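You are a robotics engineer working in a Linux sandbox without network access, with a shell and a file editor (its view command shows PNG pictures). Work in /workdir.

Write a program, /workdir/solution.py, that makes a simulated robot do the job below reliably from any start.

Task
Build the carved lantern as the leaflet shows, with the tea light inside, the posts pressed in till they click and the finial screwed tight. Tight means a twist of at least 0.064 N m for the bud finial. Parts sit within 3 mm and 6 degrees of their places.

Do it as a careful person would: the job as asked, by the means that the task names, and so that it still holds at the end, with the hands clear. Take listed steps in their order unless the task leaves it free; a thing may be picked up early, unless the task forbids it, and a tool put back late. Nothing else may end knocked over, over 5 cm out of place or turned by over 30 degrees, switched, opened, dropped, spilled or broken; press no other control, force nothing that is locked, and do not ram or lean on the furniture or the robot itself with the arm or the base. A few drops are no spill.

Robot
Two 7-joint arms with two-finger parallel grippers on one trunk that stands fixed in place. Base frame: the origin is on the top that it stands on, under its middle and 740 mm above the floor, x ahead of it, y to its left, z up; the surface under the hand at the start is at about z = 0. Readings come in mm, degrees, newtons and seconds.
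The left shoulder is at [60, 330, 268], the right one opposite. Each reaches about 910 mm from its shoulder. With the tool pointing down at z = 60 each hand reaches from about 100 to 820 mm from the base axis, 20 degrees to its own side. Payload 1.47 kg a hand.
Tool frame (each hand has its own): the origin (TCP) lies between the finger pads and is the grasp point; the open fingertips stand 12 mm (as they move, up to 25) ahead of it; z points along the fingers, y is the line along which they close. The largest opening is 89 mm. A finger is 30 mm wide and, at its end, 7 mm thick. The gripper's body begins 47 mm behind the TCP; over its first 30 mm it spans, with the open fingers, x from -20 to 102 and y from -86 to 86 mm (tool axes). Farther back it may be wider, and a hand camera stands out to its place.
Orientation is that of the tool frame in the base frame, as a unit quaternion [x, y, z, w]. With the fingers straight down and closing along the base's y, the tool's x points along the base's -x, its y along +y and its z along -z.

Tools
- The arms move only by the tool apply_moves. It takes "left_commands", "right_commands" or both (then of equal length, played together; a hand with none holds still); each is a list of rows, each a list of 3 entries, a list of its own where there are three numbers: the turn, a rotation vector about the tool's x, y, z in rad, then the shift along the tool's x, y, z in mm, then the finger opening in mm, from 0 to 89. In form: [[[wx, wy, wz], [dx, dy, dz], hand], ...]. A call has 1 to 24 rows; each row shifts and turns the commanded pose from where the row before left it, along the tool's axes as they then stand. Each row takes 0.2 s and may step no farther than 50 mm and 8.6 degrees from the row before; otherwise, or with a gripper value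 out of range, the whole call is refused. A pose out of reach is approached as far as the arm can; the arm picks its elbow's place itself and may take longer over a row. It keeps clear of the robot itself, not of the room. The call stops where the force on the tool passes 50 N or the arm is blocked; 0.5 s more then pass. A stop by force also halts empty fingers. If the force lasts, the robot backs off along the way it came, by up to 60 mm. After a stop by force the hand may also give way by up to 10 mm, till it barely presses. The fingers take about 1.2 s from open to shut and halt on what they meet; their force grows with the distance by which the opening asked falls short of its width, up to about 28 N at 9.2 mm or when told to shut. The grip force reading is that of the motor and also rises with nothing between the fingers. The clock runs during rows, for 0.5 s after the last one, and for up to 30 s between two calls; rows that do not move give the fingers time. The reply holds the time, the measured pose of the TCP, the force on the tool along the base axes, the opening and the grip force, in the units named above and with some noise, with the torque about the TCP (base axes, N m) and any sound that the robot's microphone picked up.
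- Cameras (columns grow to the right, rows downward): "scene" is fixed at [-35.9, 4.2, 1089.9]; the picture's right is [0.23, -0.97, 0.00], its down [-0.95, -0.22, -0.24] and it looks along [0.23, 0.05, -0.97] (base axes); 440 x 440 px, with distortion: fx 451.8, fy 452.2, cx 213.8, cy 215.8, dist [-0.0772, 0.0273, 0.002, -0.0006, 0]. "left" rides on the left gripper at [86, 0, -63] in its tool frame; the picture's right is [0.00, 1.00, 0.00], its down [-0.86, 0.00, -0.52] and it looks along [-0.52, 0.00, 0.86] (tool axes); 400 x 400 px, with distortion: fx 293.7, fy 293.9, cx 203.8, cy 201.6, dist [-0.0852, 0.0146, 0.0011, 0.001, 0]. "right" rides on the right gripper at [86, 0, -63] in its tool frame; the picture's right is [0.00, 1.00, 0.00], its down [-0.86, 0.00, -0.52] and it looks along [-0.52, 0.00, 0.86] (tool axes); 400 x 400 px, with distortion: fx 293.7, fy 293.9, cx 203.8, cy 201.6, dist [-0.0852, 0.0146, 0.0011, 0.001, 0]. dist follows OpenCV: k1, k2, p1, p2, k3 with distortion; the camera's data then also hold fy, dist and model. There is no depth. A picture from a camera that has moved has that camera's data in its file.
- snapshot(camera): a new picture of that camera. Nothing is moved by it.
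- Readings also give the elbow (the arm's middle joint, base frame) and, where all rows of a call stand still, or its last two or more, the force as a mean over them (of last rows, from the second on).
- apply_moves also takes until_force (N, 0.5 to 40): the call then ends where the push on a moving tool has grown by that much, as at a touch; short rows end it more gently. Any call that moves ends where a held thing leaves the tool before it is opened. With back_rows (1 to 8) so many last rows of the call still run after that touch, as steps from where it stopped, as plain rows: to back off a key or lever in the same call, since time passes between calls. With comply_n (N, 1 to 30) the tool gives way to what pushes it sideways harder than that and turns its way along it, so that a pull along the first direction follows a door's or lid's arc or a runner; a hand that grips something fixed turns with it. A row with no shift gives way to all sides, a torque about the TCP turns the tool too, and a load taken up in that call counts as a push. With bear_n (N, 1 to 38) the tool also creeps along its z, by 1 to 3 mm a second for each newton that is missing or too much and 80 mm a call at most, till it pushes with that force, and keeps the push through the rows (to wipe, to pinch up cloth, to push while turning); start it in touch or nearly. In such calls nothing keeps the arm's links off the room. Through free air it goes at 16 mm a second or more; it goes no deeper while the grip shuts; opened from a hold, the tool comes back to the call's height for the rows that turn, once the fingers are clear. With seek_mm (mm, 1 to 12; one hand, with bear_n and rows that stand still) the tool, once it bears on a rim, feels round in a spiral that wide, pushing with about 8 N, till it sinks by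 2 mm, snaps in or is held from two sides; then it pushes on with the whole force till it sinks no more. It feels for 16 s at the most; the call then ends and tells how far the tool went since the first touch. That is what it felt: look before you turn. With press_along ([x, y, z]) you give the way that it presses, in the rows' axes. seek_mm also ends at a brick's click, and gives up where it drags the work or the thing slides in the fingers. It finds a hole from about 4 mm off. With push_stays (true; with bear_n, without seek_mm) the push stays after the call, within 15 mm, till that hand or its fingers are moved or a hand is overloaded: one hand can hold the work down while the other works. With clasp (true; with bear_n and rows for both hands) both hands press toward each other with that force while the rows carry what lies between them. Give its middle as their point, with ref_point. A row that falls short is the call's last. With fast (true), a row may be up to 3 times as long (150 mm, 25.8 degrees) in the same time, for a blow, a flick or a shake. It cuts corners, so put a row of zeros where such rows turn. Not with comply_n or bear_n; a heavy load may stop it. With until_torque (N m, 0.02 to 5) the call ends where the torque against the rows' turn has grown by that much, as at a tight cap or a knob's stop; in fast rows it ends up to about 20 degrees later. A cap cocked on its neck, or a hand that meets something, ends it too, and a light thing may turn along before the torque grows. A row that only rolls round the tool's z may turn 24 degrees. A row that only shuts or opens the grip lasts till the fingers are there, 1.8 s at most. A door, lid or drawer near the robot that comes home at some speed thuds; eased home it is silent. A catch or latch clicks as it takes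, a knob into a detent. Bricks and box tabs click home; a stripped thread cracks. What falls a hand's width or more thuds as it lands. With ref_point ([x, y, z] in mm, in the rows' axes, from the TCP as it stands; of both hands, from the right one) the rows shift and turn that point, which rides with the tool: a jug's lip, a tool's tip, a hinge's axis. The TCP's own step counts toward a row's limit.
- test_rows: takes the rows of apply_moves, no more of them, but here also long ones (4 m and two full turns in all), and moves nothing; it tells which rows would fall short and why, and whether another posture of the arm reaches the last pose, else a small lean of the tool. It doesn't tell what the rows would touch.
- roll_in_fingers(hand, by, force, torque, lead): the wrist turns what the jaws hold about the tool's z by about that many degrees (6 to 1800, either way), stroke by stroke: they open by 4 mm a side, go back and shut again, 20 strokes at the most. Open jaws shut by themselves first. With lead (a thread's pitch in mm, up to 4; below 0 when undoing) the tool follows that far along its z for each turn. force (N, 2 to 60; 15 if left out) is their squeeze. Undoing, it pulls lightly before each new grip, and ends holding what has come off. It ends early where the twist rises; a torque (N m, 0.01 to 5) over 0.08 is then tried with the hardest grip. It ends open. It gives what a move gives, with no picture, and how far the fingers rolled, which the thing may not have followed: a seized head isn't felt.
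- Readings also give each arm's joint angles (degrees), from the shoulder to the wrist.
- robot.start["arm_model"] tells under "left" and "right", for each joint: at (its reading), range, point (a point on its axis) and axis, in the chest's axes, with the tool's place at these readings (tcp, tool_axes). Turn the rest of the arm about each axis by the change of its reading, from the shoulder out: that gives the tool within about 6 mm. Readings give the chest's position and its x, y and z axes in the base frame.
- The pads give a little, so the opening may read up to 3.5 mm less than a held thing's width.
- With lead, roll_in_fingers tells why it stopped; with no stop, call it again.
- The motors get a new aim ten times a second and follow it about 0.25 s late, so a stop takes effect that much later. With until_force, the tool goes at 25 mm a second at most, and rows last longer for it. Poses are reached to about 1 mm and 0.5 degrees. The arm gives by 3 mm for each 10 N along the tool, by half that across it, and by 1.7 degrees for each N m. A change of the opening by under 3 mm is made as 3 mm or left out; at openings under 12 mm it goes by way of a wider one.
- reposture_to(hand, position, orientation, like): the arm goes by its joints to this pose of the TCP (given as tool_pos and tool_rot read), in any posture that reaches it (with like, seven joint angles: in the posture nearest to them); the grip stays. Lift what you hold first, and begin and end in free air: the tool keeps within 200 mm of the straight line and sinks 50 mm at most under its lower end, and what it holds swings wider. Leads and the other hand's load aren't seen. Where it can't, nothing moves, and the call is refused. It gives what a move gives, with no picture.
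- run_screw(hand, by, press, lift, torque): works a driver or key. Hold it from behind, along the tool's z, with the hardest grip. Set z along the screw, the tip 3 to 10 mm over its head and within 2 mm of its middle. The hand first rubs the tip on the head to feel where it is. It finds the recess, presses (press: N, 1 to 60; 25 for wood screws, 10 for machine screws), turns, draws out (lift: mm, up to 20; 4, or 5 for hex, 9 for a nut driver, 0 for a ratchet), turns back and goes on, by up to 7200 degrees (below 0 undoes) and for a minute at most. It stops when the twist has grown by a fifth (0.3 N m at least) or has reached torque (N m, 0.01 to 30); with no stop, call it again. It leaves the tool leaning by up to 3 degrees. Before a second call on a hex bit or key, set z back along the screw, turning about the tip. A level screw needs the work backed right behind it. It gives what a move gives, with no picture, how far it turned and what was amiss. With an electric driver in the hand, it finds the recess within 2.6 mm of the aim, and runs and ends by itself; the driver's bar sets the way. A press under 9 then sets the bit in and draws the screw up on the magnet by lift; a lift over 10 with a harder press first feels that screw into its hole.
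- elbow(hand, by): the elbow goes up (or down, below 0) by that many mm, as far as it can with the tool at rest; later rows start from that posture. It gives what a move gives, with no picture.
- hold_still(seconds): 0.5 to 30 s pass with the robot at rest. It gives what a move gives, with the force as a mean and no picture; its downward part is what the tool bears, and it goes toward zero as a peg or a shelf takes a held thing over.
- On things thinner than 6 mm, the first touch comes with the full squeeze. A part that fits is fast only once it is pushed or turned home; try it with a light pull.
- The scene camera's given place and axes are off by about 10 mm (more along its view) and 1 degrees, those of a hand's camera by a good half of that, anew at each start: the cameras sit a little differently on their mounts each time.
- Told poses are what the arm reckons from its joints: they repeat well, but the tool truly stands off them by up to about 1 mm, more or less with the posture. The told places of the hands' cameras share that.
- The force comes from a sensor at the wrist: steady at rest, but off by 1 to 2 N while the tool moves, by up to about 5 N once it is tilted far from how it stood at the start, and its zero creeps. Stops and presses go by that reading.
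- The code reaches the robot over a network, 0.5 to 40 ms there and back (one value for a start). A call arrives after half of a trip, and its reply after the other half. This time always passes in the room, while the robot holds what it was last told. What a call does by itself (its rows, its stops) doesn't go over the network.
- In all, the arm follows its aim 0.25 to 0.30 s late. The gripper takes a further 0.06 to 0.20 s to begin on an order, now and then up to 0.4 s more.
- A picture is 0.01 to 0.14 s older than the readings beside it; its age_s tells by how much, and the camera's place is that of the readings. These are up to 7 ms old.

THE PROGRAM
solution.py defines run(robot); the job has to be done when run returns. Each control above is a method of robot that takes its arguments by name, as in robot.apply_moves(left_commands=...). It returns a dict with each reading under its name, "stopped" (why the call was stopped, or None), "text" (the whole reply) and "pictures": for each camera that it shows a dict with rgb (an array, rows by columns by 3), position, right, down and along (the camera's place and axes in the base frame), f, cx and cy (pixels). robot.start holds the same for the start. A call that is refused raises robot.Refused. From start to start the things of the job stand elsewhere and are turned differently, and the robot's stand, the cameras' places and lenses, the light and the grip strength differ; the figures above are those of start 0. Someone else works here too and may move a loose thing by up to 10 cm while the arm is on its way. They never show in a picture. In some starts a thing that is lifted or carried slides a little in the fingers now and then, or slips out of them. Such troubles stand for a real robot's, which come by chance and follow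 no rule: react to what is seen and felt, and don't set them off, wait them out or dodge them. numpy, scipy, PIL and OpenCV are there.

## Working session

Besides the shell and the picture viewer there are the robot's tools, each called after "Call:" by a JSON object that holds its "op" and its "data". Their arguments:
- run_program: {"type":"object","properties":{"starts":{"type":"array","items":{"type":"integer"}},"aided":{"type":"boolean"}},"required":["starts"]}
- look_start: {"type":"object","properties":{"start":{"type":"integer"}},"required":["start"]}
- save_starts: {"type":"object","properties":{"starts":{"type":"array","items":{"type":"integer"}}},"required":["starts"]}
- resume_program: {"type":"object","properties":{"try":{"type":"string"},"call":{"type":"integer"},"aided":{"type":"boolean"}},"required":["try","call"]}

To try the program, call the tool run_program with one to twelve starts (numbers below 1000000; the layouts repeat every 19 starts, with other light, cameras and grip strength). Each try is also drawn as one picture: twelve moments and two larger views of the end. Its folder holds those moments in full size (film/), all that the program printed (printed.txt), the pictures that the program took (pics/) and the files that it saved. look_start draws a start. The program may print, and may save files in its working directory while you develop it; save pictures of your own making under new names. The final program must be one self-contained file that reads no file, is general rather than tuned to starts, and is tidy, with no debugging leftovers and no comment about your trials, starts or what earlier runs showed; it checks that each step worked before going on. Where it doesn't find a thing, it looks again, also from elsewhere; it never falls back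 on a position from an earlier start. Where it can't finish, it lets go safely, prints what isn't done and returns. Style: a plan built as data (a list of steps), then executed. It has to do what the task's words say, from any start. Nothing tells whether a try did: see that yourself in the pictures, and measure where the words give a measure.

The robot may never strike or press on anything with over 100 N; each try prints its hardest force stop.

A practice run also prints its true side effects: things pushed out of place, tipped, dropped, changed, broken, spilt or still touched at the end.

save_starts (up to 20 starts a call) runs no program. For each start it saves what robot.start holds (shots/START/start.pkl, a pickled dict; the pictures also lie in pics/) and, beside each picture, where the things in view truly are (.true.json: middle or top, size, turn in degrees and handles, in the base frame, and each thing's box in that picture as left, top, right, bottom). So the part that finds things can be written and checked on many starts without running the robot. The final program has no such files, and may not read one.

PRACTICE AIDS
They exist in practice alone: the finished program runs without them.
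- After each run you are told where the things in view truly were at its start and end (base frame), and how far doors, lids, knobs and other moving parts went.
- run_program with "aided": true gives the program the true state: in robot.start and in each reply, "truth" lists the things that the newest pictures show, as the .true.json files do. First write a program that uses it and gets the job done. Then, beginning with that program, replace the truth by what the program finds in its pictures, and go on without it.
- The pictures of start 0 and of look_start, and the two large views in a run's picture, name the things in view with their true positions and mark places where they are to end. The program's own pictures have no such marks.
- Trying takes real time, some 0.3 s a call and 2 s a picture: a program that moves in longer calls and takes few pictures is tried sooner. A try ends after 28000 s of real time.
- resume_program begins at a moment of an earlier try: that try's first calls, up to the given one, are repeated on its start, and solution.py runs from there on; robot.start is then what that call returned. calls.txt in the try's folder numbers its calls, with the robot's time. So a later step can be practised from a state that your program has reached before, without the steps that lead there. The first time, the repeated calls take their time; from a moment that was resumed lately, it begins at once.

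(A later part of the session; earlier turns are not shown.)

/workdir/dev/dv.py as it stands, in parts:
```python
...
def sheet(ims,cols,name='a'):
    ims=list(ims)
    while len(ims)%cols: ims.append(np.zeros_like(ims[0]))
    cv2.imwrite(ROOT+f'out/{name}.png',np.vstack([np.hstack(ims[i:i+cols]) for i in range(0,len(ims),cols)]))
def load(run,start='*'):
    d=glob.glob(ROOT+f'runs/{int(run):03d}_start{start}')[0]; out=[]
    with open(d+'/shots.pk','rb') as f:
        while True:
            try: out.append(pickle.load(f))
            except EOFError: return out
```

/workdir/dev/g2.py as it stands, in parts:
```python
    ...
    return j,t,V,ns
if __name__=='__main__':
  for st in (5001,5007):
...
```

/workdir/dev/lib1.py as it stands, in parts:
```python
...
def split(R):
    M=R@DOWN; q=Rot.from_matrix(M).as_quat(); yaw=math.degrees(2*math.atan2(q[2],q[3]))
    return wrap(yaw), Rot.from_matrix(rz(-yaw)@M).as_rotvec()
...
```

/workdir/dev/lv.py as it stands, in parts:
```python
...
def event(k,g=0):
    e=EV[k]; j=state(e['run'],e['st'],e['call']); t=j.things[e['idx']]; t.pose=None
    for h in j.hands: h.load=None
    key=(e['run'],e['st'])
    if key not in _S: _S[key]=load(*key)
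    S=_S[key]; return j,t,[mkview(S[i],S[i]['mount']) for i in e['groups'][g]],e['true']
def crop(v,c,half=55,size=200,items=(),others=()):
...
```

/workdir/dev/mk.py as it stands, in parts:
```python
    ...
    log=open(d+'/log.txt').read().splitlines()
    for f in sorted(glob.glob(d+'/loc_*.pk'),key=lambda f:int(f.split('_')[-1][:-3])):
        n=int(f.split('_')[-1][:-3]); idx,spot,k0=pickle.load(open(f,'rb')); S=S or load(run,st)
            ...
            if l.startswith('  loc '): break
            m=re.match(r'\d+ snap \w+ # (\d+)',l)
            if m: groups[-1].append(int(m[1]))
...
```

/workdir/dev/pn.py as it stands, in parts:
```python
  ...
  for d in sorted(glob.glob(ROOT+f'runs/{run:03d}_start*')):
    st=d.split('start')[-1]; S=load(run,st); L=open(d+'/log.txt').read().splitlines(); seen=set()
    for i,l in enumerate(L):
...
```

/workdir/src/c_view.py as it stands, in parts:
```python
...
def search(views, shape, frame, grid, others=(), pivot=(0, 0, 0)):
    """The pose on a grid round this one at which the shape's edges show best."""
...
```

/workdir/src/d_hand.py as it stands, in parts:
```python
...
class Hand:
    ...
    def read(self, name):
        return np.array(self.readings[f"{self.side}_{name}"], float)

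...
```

Call:
{"op": "run_program", "data": {"starts": [0,2,5,7,9,12,14,17], "aided": true}}

```text
start 0: the program ran to its end; ended at 902 s after 556 calls; force stops 0; side effects: none; picture: runs/039_start0/film.png
truly, at the start (base frame, mm): lantern base middle [181.0, 128.0, 13.0], turned -74.0 degrees; brass candle cup middle [329.0, 161.0, 9.0], turned 103.0 degrees; battery tea light middle [365.0, 75.0, 19.0], turned 83.0 degrees; pierced panel middle [181.0, -40.0, 57.0], turned -90.0 degrees; pierced panel middle [233.0, -40.0, 57.0], turned -90.0 degrees; pierced panel middle [285.0, -40.0, 57.0], turned -90.0 degrees; pierced panel middle [337.0, -40.0, 57.0], turned -90.0 degrees; top frame middle [302.0, -229.0, 7.0], turned 38.0 degrees; lantern roof middle [222.0, 464.0, 39.0], turned -112.0 degrees; grooved post middle [181.0, 260.0, 74.0], turned -90.0 degrees; grooved post middle [233.0, 260.0, 74.0], turned -90.0 degrees; grooved post middle [285.0, 260.0, 74.0], turned -90.0 degrees; grooved post middle [337.0, 260.0, 74.0], turned -90.0 degrees; bud finial middle [364.0, 318.0, 15.0], turned 167.0 degrees; carved lantern leaflet middle [531.0, 106.0, 133.0], turned -89.0 degrees; round petal middle [369.0, 588.0, 10.0], turned 89.0 degrees
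truly, at the end (base frame, mm): lantern base middle [181.0, 127.0, 13.0], turned -73.0 degrees; brass candle cup middle [182.0, 127.0, 29.0], turned 135.0 degrees; battery tea light middle [182.0, 127.0, 49.0], turned 115.0 degrees; pierced panel middle [181.0, -40.0, 57.0], turned -90.0 degrees; pierced panel middle [229.0, -40.0, 57.0], turned -90.0 degrees; pierced panel middle [285.0, -40.0, 57.0], turned -91.0 degrees; pierced panel middle [337.0, -40.0, 57.0], turned -90.0 degrees; top frame middle [302.0, -229.0, 7.0], turned 38.0 degrees; lantern roof middle [222.0, 464.0, 39.0], turned -112.0 degrees; grooved post middle [124.0, 158.0, 78.0], turned -164.0 degrees; grooved post middle [156.0, 210.0, 11.0], turned 11.0 degrees; grooved post middle [238.0, 48.0, 34.0], turned -73.0 degrees; grooved post middle [239.0, 96.0, 78.0], turned -163.0 degrees; bud finial middle [390.0, -151.0, 23.0], turned -142.0 degrees; chest piece middle [-65.0, -792.0, 12.0], turned -82.0 degrees; hip piece middle [-58.0, -672.0, 12.0], turned -96.0 degrees
  drop post at [228. 243. 293.]
! c281 s7 put the second post in: the post slipped out of the fingers
  loc post ([157.0, 208.0, 14.0], 91) true [([156.0, 210.0, 11.0], 90)] 2 pics
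  drop post at [193.  99. 294.]
! c322 s7 put the second post in: the post slipped out of the fingers
  loc post ([238.0, 49.0, 35.0], 96) true [([238.0, 49.0, 34.0], 95), ([156.0, 210.0, 11.0], 90)] 3 pics
! c401 s10 put the third post in : there is no way to carry the post
! c438 s10 put the third post in : there is no way to carry the post
! c474 s10 put the third post in : there is no way to carry the post
! c510 s10 put the third post in : there is no way to carry the post
STOPPED c546 s10 put the third post in : there is no way to carry the post

start 2: the program ran to its end; ended at 1301 s after 769 calls; force stops 0; side effects: none; picture: runs/039_start2/film.png
truly, at the start (base frame, mm): lantern base middle [272.0, 55.0, 13.0], turned -81.0 degrees; brass candle cup middle [423.0, 84.0, 9.0], turned -39.0 degrees; pierced panel middle [231.0, -140.0, 57.0], turned -90.0 degrees; pierced panel middle [283.0, -140.0, 57.0], turned -90.0 degrees; pierced panel middle [335.0, -140.0, 57.0], turned -90.0 degrees; pierced panel middle [387.0, -140.0, 57.0], turned -90.0 degrees; top frame middle [269.0, -311.0, 7.0], turned 63.0 degrees; lantern roof middle [225.0, 281.0, 39.0], turned 164.0 degrees; grooved post middle [231.0, 160.0, 74.0], turned -90.0 degrees; grooved post middle [283.0, 160.0, 74.0], turned -90.0 degrees; grooved post middle [335.0, 160.0, 74.0], turned -90.0 degrees; grooved post middle [387.0, 160.0, 74.0], turned -90.0 degrees; bud finial middle [409.0, 375.0, 15.0], turned -63.0 degrees; carved lantern leaflet middle [583.0, 20.0, 133.0], turned -90.0 degrees
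truly, at the end (base frame, mm): lantern base middle [272.0, 55.0, 13.0], turned -81.0 degrees; brass candle cup middle [271.0, 55.0, 29.0], turned 60.0 degrees; pierced panel middle [264.0, 101.0, 79.0], turned 9.0 degrees; pierced panel middle [280.0, 10.0, 79.0], turned -171.0 degrees; pierced panel middle [226.0, 47.0, 79.0], turned -81.0 degrees; pierced panel middle [318.0, 62.0, 79.0], turned -81.0 degrees; top frame middle [269.0, -311.0, 7.0], turned 63.0 degrees; grooved post middle [325.0, 17.0, 78.0], turned -171.0 degrees; grooved post middle [310.0, 108.0, 78.0], turned -81.0 degrees; grooved post middle [234.0, 2.0, 78.0], turned -81.0 degrees; bud finial middle [420.0, 271.0, 23.0], turned 59.0 degrees; hip piece middle [-8.0, -772.0, 12.0], turned -96.0 degrees; upper tail piece middle [-13.0, -660.0, 12.0], turned -85.0 degrees; chest piece middle [-15.0, -892.0, 12.0], turned -82.0 degrees
! c135 s1 put the cup in the bas: the cup is not where it was
  loc cup ([428.0, 9.0, 9.0], 0) true [([428.0, 9.0, 9.0], 0)] 3 pics
  drop post at [337.  86. 294.]
! c262 s7 put the second post in: the post slipped out of the fingers
  loc post ([378.0, 58.0, 25.0], 73) true [([378.0, 58.0, 25.0], 73)] 3 pics
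  drop post at [296.  76. 293.]
! c365 s13 put the fourth post in: the post slipped out of the fingers
  loc post ([384.0, 73.0, 11.0], 90) true [([385.0, 73.0, 11.0], 90)] 2 pics
  drop panel at [236. -25. 279.]
! c461 s15 slide the first panel : the panel slipped out of the fingers
  loc panel ([308.0, -436.0, 13.0], 79) true [([307.0, -435.0, 11.0], 81)] 5 pics
  drop panel at [327. -94. 279.]
! c600 s17 slide the second panel: the panel slipped out of the fingers
  loc panel ([350.0, -122.0, 72.0], 0) true [] 3 pics
! c619 s17 slide the second panel: the panel is not where it was
  loc panel ([353.0, -128.0, 69.0], 0) true [] 3 pics
! c650 s17 slide the second panel: the panel is not where it was
  loc panel ([331.0, -105.0, 72.0], 0) true [] 3 pics
BUILT 760 calls 1743 s

start 5: the program ran to its end; ended at 1083 s after 678 calls; force stops 0; side effects: none; picture: runs/039_start5/film.png
truly, at the start (base frame, mm): lantern base middle [228.0, -28.0, 13.0], turned 10.0 degrees; brass candle cup middle [453.0, -9.0, 9.0], turned 43.0 degrees; battery tea light middle [180.0, -179.0, 19.0], turned -76.0 degrees; pierced panel middle [281.0, -190.0, 57.0], turned -90.0 degrees; pierced panel middle [333.0, -190.0, 57.0], turned -90.0 degrees; pierced panel middle [385.0, -190.0, 57.0], turned -90.0 degrees; pierced panel middle [437.0, -190.0, 57.0], turned -90.0 degrees; top frame middle [221.0, -362.0, 7.0], turned -114.0 degrees; lantern roof middle [362.0, 250.0, 39.0], turned 63.0 degrees; grooved post middle [281.0, 110.0, 74.0], turned -90.0 degrees; grooved post middle [333.0, 110.0, 74.0], turned -90.0 degrees; grooved post middle [385.0, 110.0, 74.0], turned -90.0 degrees; grooved post middle [437.0, 110.0, 74.0], turned -90.0 degrees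; bud finial middle [361.0, -66.0, 15.0], turned -17.0 degrees; carved lantern leaflet middle [614.0, -19.0, 133.0], turned -89.0 degrees; round petal middle [404.0, 438.0, 10.0], turned -89.0 degrees
truly, at the end (base frame, mm): lantern base middle [228.0, -29.0, 13.0], turned 11.0 degrees; brass candle cup middle [228.0, -29.0, 29.0], turned 38.0 degrees; battery tea light middle [229.0, -29.0, 49.0], turned -65.0 degrees; pierced panel middle [253.0, -117.0, 27.0], turned -129.0 degrees; pierced panel middle [183.0, -38.0, 79.0], turned -79.0 degrees; pierced panel middle [238.0, -74.0, 87.0], turned -169.0 degrees; pierced panel middle [437.0, -190.0, 57.0], turned -90.0 degrees; top frame middle [221.0, -362.0, 7.0], turned -114.0 degrees; lantern roof middle [362.0, 250.0, 39.0], turned 63.0 degrees; grooved post middle [175.0, 8.0, 78.0], turned -169.0 degrees; grooved post middle [265.0, 25.0, 78.0], turned -79.0 degrees; grooved post middle [192.0, -83.0, 78.0], turned -169.0 degrees; grooved post middle [282.0, -65.0, 78.0], turned -169.0 degrees; bud finial middle [391.0, -480.0, 23.0], turned 46.0 degrees
  drop post at [356.  36. 294.]
! c285 s10 put the third post in : the post slipped out of the fingers
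  loc post ([372.0, 64.0, 68.0], 0) true [([372.0, 66.0, 68.0], 0)] 3 pics
  drop panel at [ 333. -190.  280.]
! c384 s15 slide the first panel : the panel slipped out of the fingers
  loc panel ([393.0, -368.0, 3.0], 90) true [([393.0, -367.0, 3.0], 90), ([391.0, -190.0, 57.0], 7)] 5 pics
  drop panel at [281. -86. 279.]
! c517 s17 slide the second panel: the panel slipped out of the fingers
  loc panel ([254.0, -117.0, 37.0], 85) true [([252.0, -117.0, 27.0], 86), ([182.0, -38.0, 79.0], 180)] 2 pics
! c589 s18 see that the second pa: the panel does not go right down
! c609 s18 see that the second pa: the panel does not go right down
! c629 s18 see that the second pa: the panel does not go right down
! c649 s18 see that the second pa: the panel does not go right down
STOPPED c669 s18 see that the second pa: the panel does not go right down

start 7: the program ran to its end; ended at 2459 s after 1271 calls; force stops 0; side effects: none; picture: runs/039_start7/film.png
truly, at the start (base frame, mm): lantern base middle [244.0, 18.0, 13.0], turned -91.0 degrees; brass candle cup middle [411.0, 61.0, 9.0], turned 94.0 degrees; battery tea light middle [433.0, -9.0, 19.0], turned 100.0 degrees; pierced panel middle [231.0, -140.0, 57.0], turned -90.0 degrees; pierced panel middle [283.0, -140.0, 57.0], turned -90.0 degrees; pierced panel middle [335.0, -140.0, 57.0], turned -90.0 degrees; pierced panel middle [387.0, -140.0, 57.0], turned -90.0 degrees; top frame middle [272.0, -317.0, 7.0], turned 17.0 degrees; lantern roof middle [278.0, 316.0, 39.0], turned 139.0 degrees; grooved post middle [231.0, 160.0, 74.0], turned -90.0 degrees; grooved post middle [283.0, 160.0, 74.0], turned -90.0 degrees; grooved post middle [335.0, 160.0, 74.0], turned -90.0 degrees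; grooved post middle [387.0, 160.0, 74.0], turned -90.0 degrees; bud finial middle [434.0, 254.0, 15.0], turned -38.0 degrees; carved lantern leaflet middle [583.0, 20.0, 133.0], turned -90.0 degrees; round petal middle [419.0, 488.0, 10.0], turned 89.0 degrees
truly, at the end (base frame, mm): lantern base middle [245.0, 19.0, 13.0], turned -91.0 degrees; brass candle cup middle [246.0, 19.0, 29.0], turned 77.0 degrees; battery tea light middle [246.0, 19.0, 49.0], turned 99.0 degrees; pierced panel middle [231.0, -140.0, 57.0], turned -90.0 degrees; pierced panel middle [283.0, -140.0, 57.0], turned -90.0 degrees; pierced panel middle [335.0, -140.0, 57.0], turned -90.0 degrees; pierced panel middle [387.0, -140.0, 57.0], turned -90.0 degrees; top frame middle [272.0, -317.0, 7.0], turned 17.0 degrees; lantern roof middle [278.0, 316.0, 39.0], turned 139.0 degrees; grooved post middle [198.0, -26.0, 78.0], turned -91.0 degrees; grooved post middle [292.0, 64.0, 78.0], turned -91.0 degrees; grooved post middle [200.0, 66.0, 78.0], turned -91.0 degrees; grooved post middle [233.0, -28.0, 37.0], turned 10.0 degrees; bud finial middle [510.0, 390.0, 23.0], turned 73.0 degrees; hip piece middle [-8.0, -772.0, 12.0], turned -96.0 degrees; upper tail piece middle [-13.0, -660.0, 12.0], turned -85.0 degrees
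! c200 s3 get the finial ready: the finial is not where it was
  loc finial ([453.0, 335.0, 15.0], 90) true [([453.0, 335.0, 14.0], 90)] 3 pics
! c233 s3 get the finial ready: the finial slipped out of the fingers
  loc finial ([618.0, 443.0, 15.0], 90) true [([618.0, 442.0, 14.0], 90)] 6 pics
  drop post at [272. 103. 290.]
! c293 s4 put the first post in : the post slipped out of the fingers
  loc post ([275.0, 103.0, 97.0], 0) true [([284.0, 111.0, 68.0], 0)] 2 pics
! c310 s4 put the first post in : the post is not where it was
  loc post ([280.0, 108.0, 93.0], 4) true [([284.0, 111.0, 68.0], 0)] 2 pics
! c325 s4 put the first post in : the post is not where it was
  loc post ([283.0, 110.0, 95.0], 5) true [([284.0, 111.0, 68.0], 0)] 2 pics
! c341 s4 put the first post in : the post is not where it was
  loc post ([283.0, 112.0, 68.0], 0) true [([284.0, 111.0, 68.0], 0)] 10 pics
  drop post at [219. -17. 294.]
! c447 s7 put the second post in: the post slipped out of the fingers
  loc post ([236.0, -57.0, 34.0], 74) true [([238.0, -55.0, 36.0], 96)] 3 pics
! c580 s13 put the fourth post in: there is no way to carry the post
  loc post ([298.0, -352.0, 97.0], 161) true [([233.0, -28.0, 37.0], 90)] 13 pics
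! c694 s13 put the fourth post in: there is no way to carry the post
  loc post None true [([233.0, -28.0, 37.0], 90)] 22 pics
  loc post None true [([233.0, -28.0, 37.0], 90)] 18 pics
! c956 s13 put the fourth post in: the post is nowhere to be seen
  loc post ([272.0, -34.0, 42.0], 59) true [([233.0, -28.0, 37.0], 90)] 10 pics
! c1021 s13 put the fourth post in: there is no way to carry the post
  loc post None true [([233.0, -28.0, 37.0], 90)] 21 pics
  loc post None true [([233.0, -28.0, 37.0], 90)] 18 pics
STOPPED c1262 s13 put the fourth post in: the post is nowhere to be seen

start 9: the program ran to its end; ended at 792 s after 503 calls; force stops 0; side effects: none; picture: runs/039_start9/film.png
truly, at the start (base frame, mm): lantern base middle [294.0, 63.0, 13.0], turned -89.0 degrees; brass candle cup middle [130.0, -80.0, 9.0], turned 52.0 degrees; battery tea light middle [406.0, 49.0, 19.0], turned 75.0 degrees; pierced panel middle [231.0, -140.0, 57.0], turned -90.0 degrees; pierced panel middle [283.0, -140.0, 57.0], turned -90.0 degrees; pierced panel middle [335.0, -140.0, 57.0], turned -90.0 degrees; pierced panel middle [387.0, -140.0, 57.0], turned -90.0 degrees; top frame middle [372.0, -333.0, 7.0], turned -131.0 degrees; lantern roof middle [345.0, 331.0, 39.0], turned -47.0 degrees; grooved post middle [231.0, 160.0, 74.0], turned -90.0 degrees; grooved post middle [283.0, 160.0, 74.0], turned -90.0 degrees; grooved post middle [335.0, 160.0, 74.0], turned -90.0 degrees; grooved post middle [387.0, 160.0, 74.0], turned -90.0 degrees; bud finial middle [166.0, 2.0, 15.0], turned 95.0 degrees; carved lantern leaflet middle [573.0, -37.0, 133.0], turned -90.0 degrees
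truly, at the end (base frame, mm): lantern base middle [295.0, 62.0, 13.0], turned -89.0 degrees; brass candle cup middle [295.0, 62.0, 29.0], turned 8.0 degrees; battery tea light middle [296.0, 62.0, 49.0], turned -179.0 degrees; pierced panel middle [231.0, -140.0, 57.0], turned -90.0 degrees; pierced panel middle [283.0, -140.0, 57.0], turned -90.0 degrees; pierced panel middle [335.0, -140.0, 57.0], turned -90.0 degrees; pierced panel middle [387.0, -140.0, 57.0], turned -90.0 degrees; top frame middle [372.0, -333.0, 7.0], turned -131.0 degrees; lantern roof middle [345.0, 331.0, 39.0], turned -47.0 degrees; grooved post middle [342.0, 17.0, 78.0], turned -179.0 degrees; grooved post middle [250.0, 15.0, 78.0], turned -179.0 degrees; grooved post middle [358.0, 208.0, 11.0], turned 103.0 degrees; grooved post middle [378.0, 44.0, 11.0], turned -74.0 degrees; bud finial middle [510.0, 240.0, 23.0], turned 89.0 degrees; hip piece middle [-8.0, -772.0, 12.0], turned -96.0 degrees; upper tail piece middle [-13.0, -660.0, 12.0], turned -85.0 degrees
  drop post at [288. 127. 289.]
! c224 s4 put the first post in : the post slipped out of the fingers
  loc post ([358.0, 208.0, 17.0], 95) true [([358.0, 208.0, 11.0], 90)] 2 pics
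  drop post at [364. 133. 290.]
! c248 s4 put the first post in : the post slipped out of the fingers
  loc post ([378.0, 45.0, 13.0], 92) true [([378.0, 44.0, 11.0], 90), ([358.0, 208.0, 11.0], 90)] 2 pics
! c340 s10 put the third post in : there is no way to carry the post
! c377 s10 put the third post in : there is no way to carry the post
! c417 s10 put the third post in : there is no way to carry the post
! c453 s10 put the third post in : there is no way to carry the post
STOPPED c493 s10 put the third post in : there is no way to carry the post

start 12: the program ran to its end; ended at 886 s after 549 calls; force stops 0; side effects: none; picture: runs/039_start12/film.png
truly, at the start (base frame, mm): lantern base middle [248.0, 25.0, 13.0], turned -157.0 degrees; brass candle cup middle [374.0, 225.0, 9.0], turned 157.0 degrees; battery tea light middle [165.0, -151.0, 19.0], turned 159.0 degrees; pierced panel middle [231.0, -140.0, 57.0], turned -90.0 degrees; pierced panel middle [283.0, -140.0, 57.0], turned -90.0 degrees; pierced panel middle [335.0, -140.0, 57.0], turned -90.0 degrees; pierced panel middle [387.0, -140.0, 57.0], turned -90.0 degrees; top frame middle [429.0, -302.0, 7.0], turned 44.0 degrees; lantern roof middle [228.0, 353.0, 39.0], turned 179.0 degrees; grooved post middle [231.0, 160.0, 74.0], turned -90.0 degrees; grooved post middle [283.0, 160.0, 74.0], turned -90.0 degrees; grooved post middle [335.0, 160.0, 74.0], turned -90.0 degrees; grooved post middle [387.0, 160.0, 74.0], turned -90.0 degrees; bud finial middle [447.0, 333.0, 15.0], turned 59.0 degrees; carved lantern leaflet middle [575.0, 47.0, 133.0], turned -92.0 degrees; round petal middle [419.0, 488.0, 10.0], turned 89.0 degrees
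truly, at the end (base frame, mm): lantern base middle [249.0, 23.0, 13.0], turned -156.0 degrees; brass candle cup middle [249.0, 23.0, 29.0], turned 31.0 degrees; battery tea light middle [249.0, 22.0, 49.0], turned -117.0 degrees; pierced panel middle [231.0, -140.0, 57.0], turned -90.0 degrees; pierced panel middle [283.0, -140.0, 57.0], turned -90.0 degrees; pierced panel middle [335.0, -140.0, 57.0], turned -90.0 degrees; pierced panel middle [387.0, -140.0, 57.0], turned -90.0 degrees; top frame middle [429.0, -302.0, 7.0], turned 44.0 degrees; lantern roof middle [228.0, 353.0, 39.0], turned 179.0 degrees; grooved post middle [310.0, 0.0, 78.0], turned -66.0 degrees; grooved post middle [181.0, 212.0, 24.0], turned 43.0 degrees; grooved post middle [225.0, -38.0, 78.0], turned -156.0 degrees; grooved post middle [272.0, 84.0, 78.0], turned -156.0 degrees; bud finial middle [511.0, 390.0, 23.0], turned 134.0 degrees; hip piece middle [-8.0, -772.0, 12.0], turned -96.0 degrees; upper tail piece middle [-13.0, -660.0, 12.0], turned -85.0 degrees
  drop post at [308. 128. 289.]
! c218 s4 put the first post in : the post slipped out of the fingers
  loc post ([346.0, 247.0, 19.0], 97) true [([348.0, 247.0, 11.0], 90)] 2 pics
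! c250 s4 put the first post in : the base is not where it was
  drop post at [266. 128. 294.]
! c419 s13 put the fourth post in: the post slipped out of the fingers
  loc post ([181.0, 212.0, 24.0], 103) true [([181.0, 212.0, 24.0], 103)] 2 pics
! c431 s13 put the fourth post in: there is no way to carry the post
! c467 s13 put the fourth post in: there is no way to carry the post
! c503 s13 put the fourth post in: there is no way to carry the post
STOPPED c539 s13 put the fourth post in: there is no way to carry the post

start 14: the program ran to its end; ended at 705 s after 403 calls; force stops 0; side effects: none; picture: runs/039_start14/film.png
truly, at the start (base frame, mm): lantern base middle [290.0, -15.0, 13.0], turned -118.0 degrees; brass candle cup middle [432.0, 55.0, 9.0], turned 161.0 degrees; battery tea light middle [456.0, -40.0, 19.0], turned -98.0 degrees; pierced panel middle [281.0, -190.0, 57.0], turned -90.0 degrees; pierced panel middle [333.0, -190.0, 57.0], turned -90.0 degrees; pierced panel middle [385.0, -190.0, 57.0], turned -90.0 degrees; pierced panel middle [437.0, -190.0, 57.0], turned -90.0 degrees; top frame middle [455.0, -450.0, 7.0], turned -55.0 degrees; lantern roof middle [248.0, 263.0, 39.0], turned -141.0 degrees; grooved post middle [281.0, 110.0, 74.0], turned -90.0 degrees; grooved post middle [333.0, 110.0, 74.0], turned -90.0 degrees; grooved post middle [385.0, 110.0, 74.0], turned -90.0 degrees; grooved post middle [437.0, 110.0, 74.0], turned -90.0 degrees; bud finial middle [444.0, 200.0, 15.0], turned 133.0 degrees; carved lantern leaflet middle [633.0, -30.0, 133.0], turned -90.0 degrees
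truly, at the end (base frame, mm): lantern base middle [292.0, -15.0, 13.0], turned -119.0 degrees; brass candle cup middle [291.0, -15.0, 29.0], turned -105.0 degrees; battery tea light middle [291.0, -15.0, 49.0], turned -111.0 degrees; pierced panel middle [281.0, -190.0, 57.0], turned -90.0 degrees; pierced panel middle [333.0, -190.0, 57.0], turned -90.0 degrees; pierced panel middle [385.0, -190.0, 57.0], turned -90.0 degrees; pierced panel middle [437.0, -190.0, 57.0], turned -90.0 degrees; top frame middle [455.0, -450.0, 7.0], turned -55.0 degrees; lantern roof middle [248.0, 264.0, 39.0], turned -142.0 degrees; grooved post middle [275.0, 48.0, 83.0], turned 151.0 degrees; grooved post middle [333.0, 110.0, 74.0], turned -90.0 degrees; grooved post middle [385.0, 110.0, 74.0], turned -90.0 degrees; grooved post middle [437.0, 110.0, 74.0], turned -90.0 degrees; bud finial middle [510.0, 331.0, 23.0], turned 95.0 degrees
  drop post at [276.  68. 289.]
! c221 s4 put the first post in : the post slipped out of the fingers
  loc post ([325.0, 163.0, 16.0], 93) true [([320.0, 163.0, 11.0], 90)] 2 pics
! c264 s4 put the first post in : the base is not where it was
! c334 s5 press the first post t: the post did not click
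! c349 s5 press the first post t: the post did not click
! c364 s5 press the first post t: the post did not click
! c379 s5 press the first post t: the post did not click
STOPPED c394 s5 press the first post t: the post did not click

start 17: the program ran to its end; ended at 749 s after 501 calls; force stops 0; side effects: none; picture: runs/039_start17/film.png
truly, at the start (base frame, mm): lantern base middle [206.0, 16.0, 13.0], turned 46.0 degrees; brass candle cup middle [410.0, -234.0, 9.0], turned 53.0 degrees; battery tea light middle [299.0, 218.0, 19.0], turned 6.0 degrees; pierced panel middle [231.0, -140.0, 57.0], turned -90.0 degrees; pierced panel middle [283.0, -140.0, 57.0], turned -90.0 degrees; pierced panel middle [335.0, -140.0, 57.0], turned -90.0 degrees; pierced panel middle [387.0, -140.0, 57.0], turned -90.0 degrees; top frame middle [315.0, -362.0, 7.0], turned -83.0 degrees; lantern roof middle [234.0, 344.0, 39.0], turned -75.0 degrees; grooved post middle [231.0, 160.0, 74.0], turned -90.0 degrees; grooved post middle [283.0, 160.0, 74.0], turned -90.0 degrees; grooved post middle [335.0, 160.0, 74.0], turned -90.0 degrees; grooved post middle [387.0, 160.0, 74.0], turned -90.0 degrees; bud finial middle [534.0, 276.0, 15.0], turned -104.0 degrees; carved lantern leaflet middle [580.0, -40.0, 133.0], turned -89.0 degrees; round petal middle [289.0, 488.0, 10.0], turned -81.0 degrees
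truly, at the end (base frame, mm): lantern base middle [206.0, 16.0, 13.0], turned 46.0 degrees; brass candle cup middle [206.0, 15.0, 29.0], turned 39.0 degrees; battery tea light middle [207.0, 15.0, 49.0], turned -68.0 degrees; pierced panel middle [231.0, -140.0, 57.0], turned -90.0 degrees; pierced panel middle [283.0, -140.0, 57.0], turned -90.0 degrees; pierced panel middle [335.0, -140.0, 57.0], turned -90.0 degrees; pierced panel middle [387.0, -140.0, 57.0], turned -90.0 degrees; top frame middle [315.0, -362.0, 7.0], turned -83.0 degrees; lantern roof middle [234.0, 344.0, 39.0], turned -75.0 degrees; grooved post middle [211.0, 248.0, 11.0], turned 107.0 degrees; grooved post middle [141.0, 14.0, 78.0], turned -134.0 degrees; grooved post middle [271.0, 17.0, 78.0], turned -134.0 degrees; grooved post middle [207.0, -49.0, 78.0], turned 136.0 degrees; hip piece middle [-8.0, -772.0, 12.0], turned -96.0 degrees; upper tail piece middle [-13.0, -660.0, 12.0], turned -85.0 degrees; chest piece middle [-15.0, -892.0, 12.0], turned -82.0 degrees
  drop post at [261. 130. 293.]
! c281 s10 put the third post in : the post slipped out of the fingers
  loc post ([326.0, 45.0, 11.0], 90) true [([326.0, 45.0, 11.0], 90)] 2 pics
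  drop post at [222. 133. 294.]
! c373 s13 put the fourth post in: the post slipped out of the fingers
  loc post ([211.0, 248.0, 11.0], 90) true [([211.0, 248.0, 11.0], 90)] 2 pics
! c382 s13 put the fourth post in: there is no way to carry the post
! c420 s13 put the fourth post in: there is no way to carry the post
! c456 s13 put the fourth post in: there is no way to carry the post
STOPPED c491 s13 put the fourth post in: there is no way to carry the post
```

```bash
cd /workdir/dev; cat ls.py lv.py | head -70; ls ../runs/039_start0/ | tr '\n' ' '
```

```text
from sim import *
exec(open('/workdir/dev/rec.py').read())
def state(run,start,call):
    f=Fake(0); f._last={}; j=Job(f); load_state(f,j,f'{int(run):03d}_start{start}',call); return j
def why(j,t,F,rough=False):
  print(t.name,coords(t.pose).round())
  for h in j.hands:
   for g in F.grips+F.spare:
    for f in t.alike(t.pose):
        T=f@g.pose; s=j.strain(h,T,g.opening)
        if s<1e9:
            so=j.solids(t); pts=carry(T,hand_points(round(g.opening)))
            print(h.side[0],np.round(twist_and_swing(T)[0]),twist_and_swing(T)[1][:2].round(),h.posture(T).joints[4:].round(),round(s,1),'hand',round(j.room(pts,so)),'arm',round(j.room(h.arm(T),so)),'sq',round(j.squeeze(h,T,g.opening,so),1))
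def scen(j):
    for b in j.scenery:
        from scipy.optimize import linprog
        r=[[linprog(s*np.eye(3)[k],A_ub=b[:,:3],b_ub=-b[:,3],bounds=(None,None)).x[k] for s in (1,-1)] for k in range(3)]
        print(np.round(r).astype(int).tolist())
from ls import *
EV=pickle.load(open('/workdir/out/locs.pk','rb')); _S={}
def event(k,g=0):
    e=EV[k]; j=state(e['run'],e['st'],e['call']); t=j.things[e['idx']]; t.pose=None
    for h in j.hands: h.load=None
    key=(e['run'],e['st'])
    if key not in _S: _S[key]=load(*key)
    S=_S[key]; return j,t,[mkview(S[i],S[i]['mount']) for i in e['groups'][g]],e['true']
def crop(v,c,half=55,size=200,items=(),others=()):
    p=v.project(np.array([c],float))[0]; h=int(half*v.focal[0]/norm(v.eye-c))+2; im=np.clip(v.rgb[:,:,::-1],0,255).astype(np.uint8)
    M=np.array([[size/2/h,0,size/2-p[0]*size/2/h],[0,size/2/h,size/2-p[1]*size/2/h]]); im=cv2.warpAffine(im,M,(size,size),flags=cv2.INTER_CUBIC)
    for shape,T in items:
        e=v.visible(shape,T,others)
        if len(e):
            px,n=v.traces(e,T); g,c_=v.nearest_edges(px,n,1.5)
            for q,o in zip(px@M[:,:2].T+M[:,2],(np.abs(g)<0.8)&(c_>0.08)): cv2.circle(im,tuple(int(t) for t in np.rint(q)),1,(0,255,0) if o else (255,80,0),-1)
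    return im
def mid(t,T): return carry(T,(0,0,t.shape.edges[:,2].max()/2))
calls.txt film film.png loc_284.pk loc_325.pk log.txt pics printed.txt shots.pk solution.py state_113.pk state_139.pk state_164.pk state_218.pk state_245.pk state_251.pk state_252.pk state_284.pk state_325.pk state_394.pk state_400.pk state_401.pk 
```

```bash
cd /workdir/dev; cat > pp.py <<'E'
from ls import *
import re
def events(run):
    out=[]
    for d in sorted(glob.glob(f'/workdir/runs/{run:03d}_start*'),key=lambda s:int(s.split('start')[1])):
        st=int(d.split('start')[1]); S=load(run,st); log=open(d+'/log.txt').read().split('\n')
        for p in sorted(glob.glob(d+'/loc_*.pk'),key=lambda s:int(s.split('_')[-1][:-3])):
            call=int(p.split('_')[-1][:-3]); idx,spot,k0=pickle.load(open(p,'rb'))
            if idx<8: continue
            i=log.index(f'== state {call} locate'); groups=[]; g=[]
            for l in log[i:]:
                m=re.match(r'\d+ snap \w+ # (\d+)',l)
                if m: g.append(int(m.group(1)))
                if l.startswith('flat'): groups.append(g); g=[]
                if l.startswith('  loc '): break
            m=re.search(r'true \[\(\[(.*?)\], (\d+)',l)
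            out.append(dict(run=run,st=st,call=call,idx=idx,groups=groups,line=l,true=m and (np.array(eval(m.group(1))),int(m.group(2)))))
    return out
if __name__=='__main__':
    EV=sum([events(int(r)) for r in sys.argv[1:]],[]); pickle.dump(EV,open('/workdir/out/pp.pk','wb'))
    for k,e in enumerate(EV): print(k,e['run'],e['st'],e['call'],[len(g) for g in e['groups']],e['line'][6:90])
E
python3 pp.py 39
cat > pv.py <<'E'
import lv
from lv import *
lv.EV[:]=pickle.load(open('/workdir/out/pp.pk','rb'))
if __name__=='__main__':
    ims=[]
    for k in map(int,sys.argv[1:]):
        j,t,V,tr=event(k); c=tr[0] if tr else np.array((340,-115,60))
        for v in (V+V)[:2]:
            im=crop(v,c,95,260); cv2.putText(im,str(k),(3,14),0,0.5,(0,255,255),1); ims.append(im)
    sheet(ims,6)
E
```

```text
0 39 0 284 [2] post ([157.0, 208.0, 14.0], 91) true [([156.0, 210.0, 11.0], 90)] 2 pics
1 39 0 325 [3] post ([238.0, 49.0, 35.0], 96) true [([238.0, 49.0, 34.0], 95), ([156.0, 210.0, 11.0
2 39 2 265 [3] post ([378.0, 58.0, 25.0], 73) true [([378.0, 58.0, 25.0], 73)] 3 pics
3 39 2 368 [2] post ([384.0, 73.0, 11.0], 90) true [([385.0, 73.0, 11.0], 90)] 2 pics
4 39 2 464 [3, 2] panel ([308.0, -436.0, 13.0], 79) true [([307.0, -435.0, 11.0], 81)] 5 pics
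5 39 2 603 [3] panel ([350.0, -122.0, 72.0], 0) true [] 3 pics
6 39 2 619 [3] panel ([353.0, -128.0, 69.0], 0) true [] 3 pics
7 39 2 650 [3] panel ([331.0, -105.0, 72.0], 0) true [] 3 pics
8 39 5 288 [3] post ([372.0, 64.0, 68.0], 0) true [([372.0, 66.0, 68.0], 0)] 3 pics
9 39 5 387 [2, 3] panel ([393.0, -368.0, 3.0], 90) true [([393.0, -367.0, 3.0], 90), ([391.0, -190.0, 
10 39 5 520 [2] panel ([254.0, -117.0, 37.0], 85) true [([252.0, -117.0, 27.0], 86), ([182.0, -38.0,
11 39 7 296 [2] post ([275.0, 103.0, 97.0], 0) true [([284.0, 111.0, 68.0], 0)] 2 pics
12 39 7 310 [2] post ([280.0, 108.0, 93.0], 4) true [([284.0, 111.0, 68.0], 0)] 2 pics
13 39 7 325 [2] post ([283.0, 110.0, 95.0], 5) true [([284.0, 111.0, 68.0], 0)] 2 pics
14 39 7 341 [2, 8] post ([283.0, 112.0, 68.0], 0) true [([284.0, 111.0, 68.0], 0)] 10 pics
15 39 7 450 [3] post ([236.0, -57.0, 34.0], 74) true [([238.0, -55.0, 36.0], 96)] 3 pics
16 39 7 618 [3, 8, 2] post ([298.0, -352.0, 97.0], 161) true [([233.0, -28.0, 37.0], 90)] 13 pics
17 39 7 738 [2, 2, 8, 10] post None true [([233.0, -28.0, 37.0], 90)] 22 pics
18 39 7 865 [8, 10] post None true [([233.0, -28.0, 37.0], 90)] 18 pics
19 39 7 956 [8, 2] post ([272.0, -34.0, 42.0], 59) true [([233.0, -28.0, 37.0], 90)] 10 pics
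20 39 7 1067 [3, 8, 10] post None true [([233.0, -28.0, 37.0], 90)] 21 pics
21 39 7 1170 [8, 10] post None true [([233.0, -28.0, 37.0], 90)] 18 pics
22 39 9 227 [2] post ([358.0, 208.0, 17.0], 95) true [([358.0, 208.0, 11.0], 90)] 2 pics
23 39 9 251 [2] post ([378.0, 45.0, 13.0], 92) true [([378.0, 44.0, 11.0], 90), ([358.0, 208.0, 11.0
24 39 12 221 [2] post ([346.0, 247.0, 19.0], 97) true [([348.0, 247.0, 11.0], 90)] 2 pics
25 39 12 422 [2] post ([181.0, 212.0, 24.0], 103) true [([181.0, 212.0, 24.0], 103)] 2 pics
26 39 14 224 [2] post ([325.0, 163.0, 16.0], 93) true [([320.0, 163.0, 11.0], 90)] 2 pics
27 39 17 284 [2] post ([326.0, 45.0, 11.0], 90) true [([326.0, 45.0, 11.0], 90)] 2 pics
28 39 17 376 [2] post ([211.0, 248.0, 11.0], 90) true [([211.0, 248.0, 11.0], 90)] 2 pics
```

```bash
cd /workdir/dev; python3 pv.py 0 1 2 3 4 5 10 11 15 22 25 26
```

```text
(no output)
```

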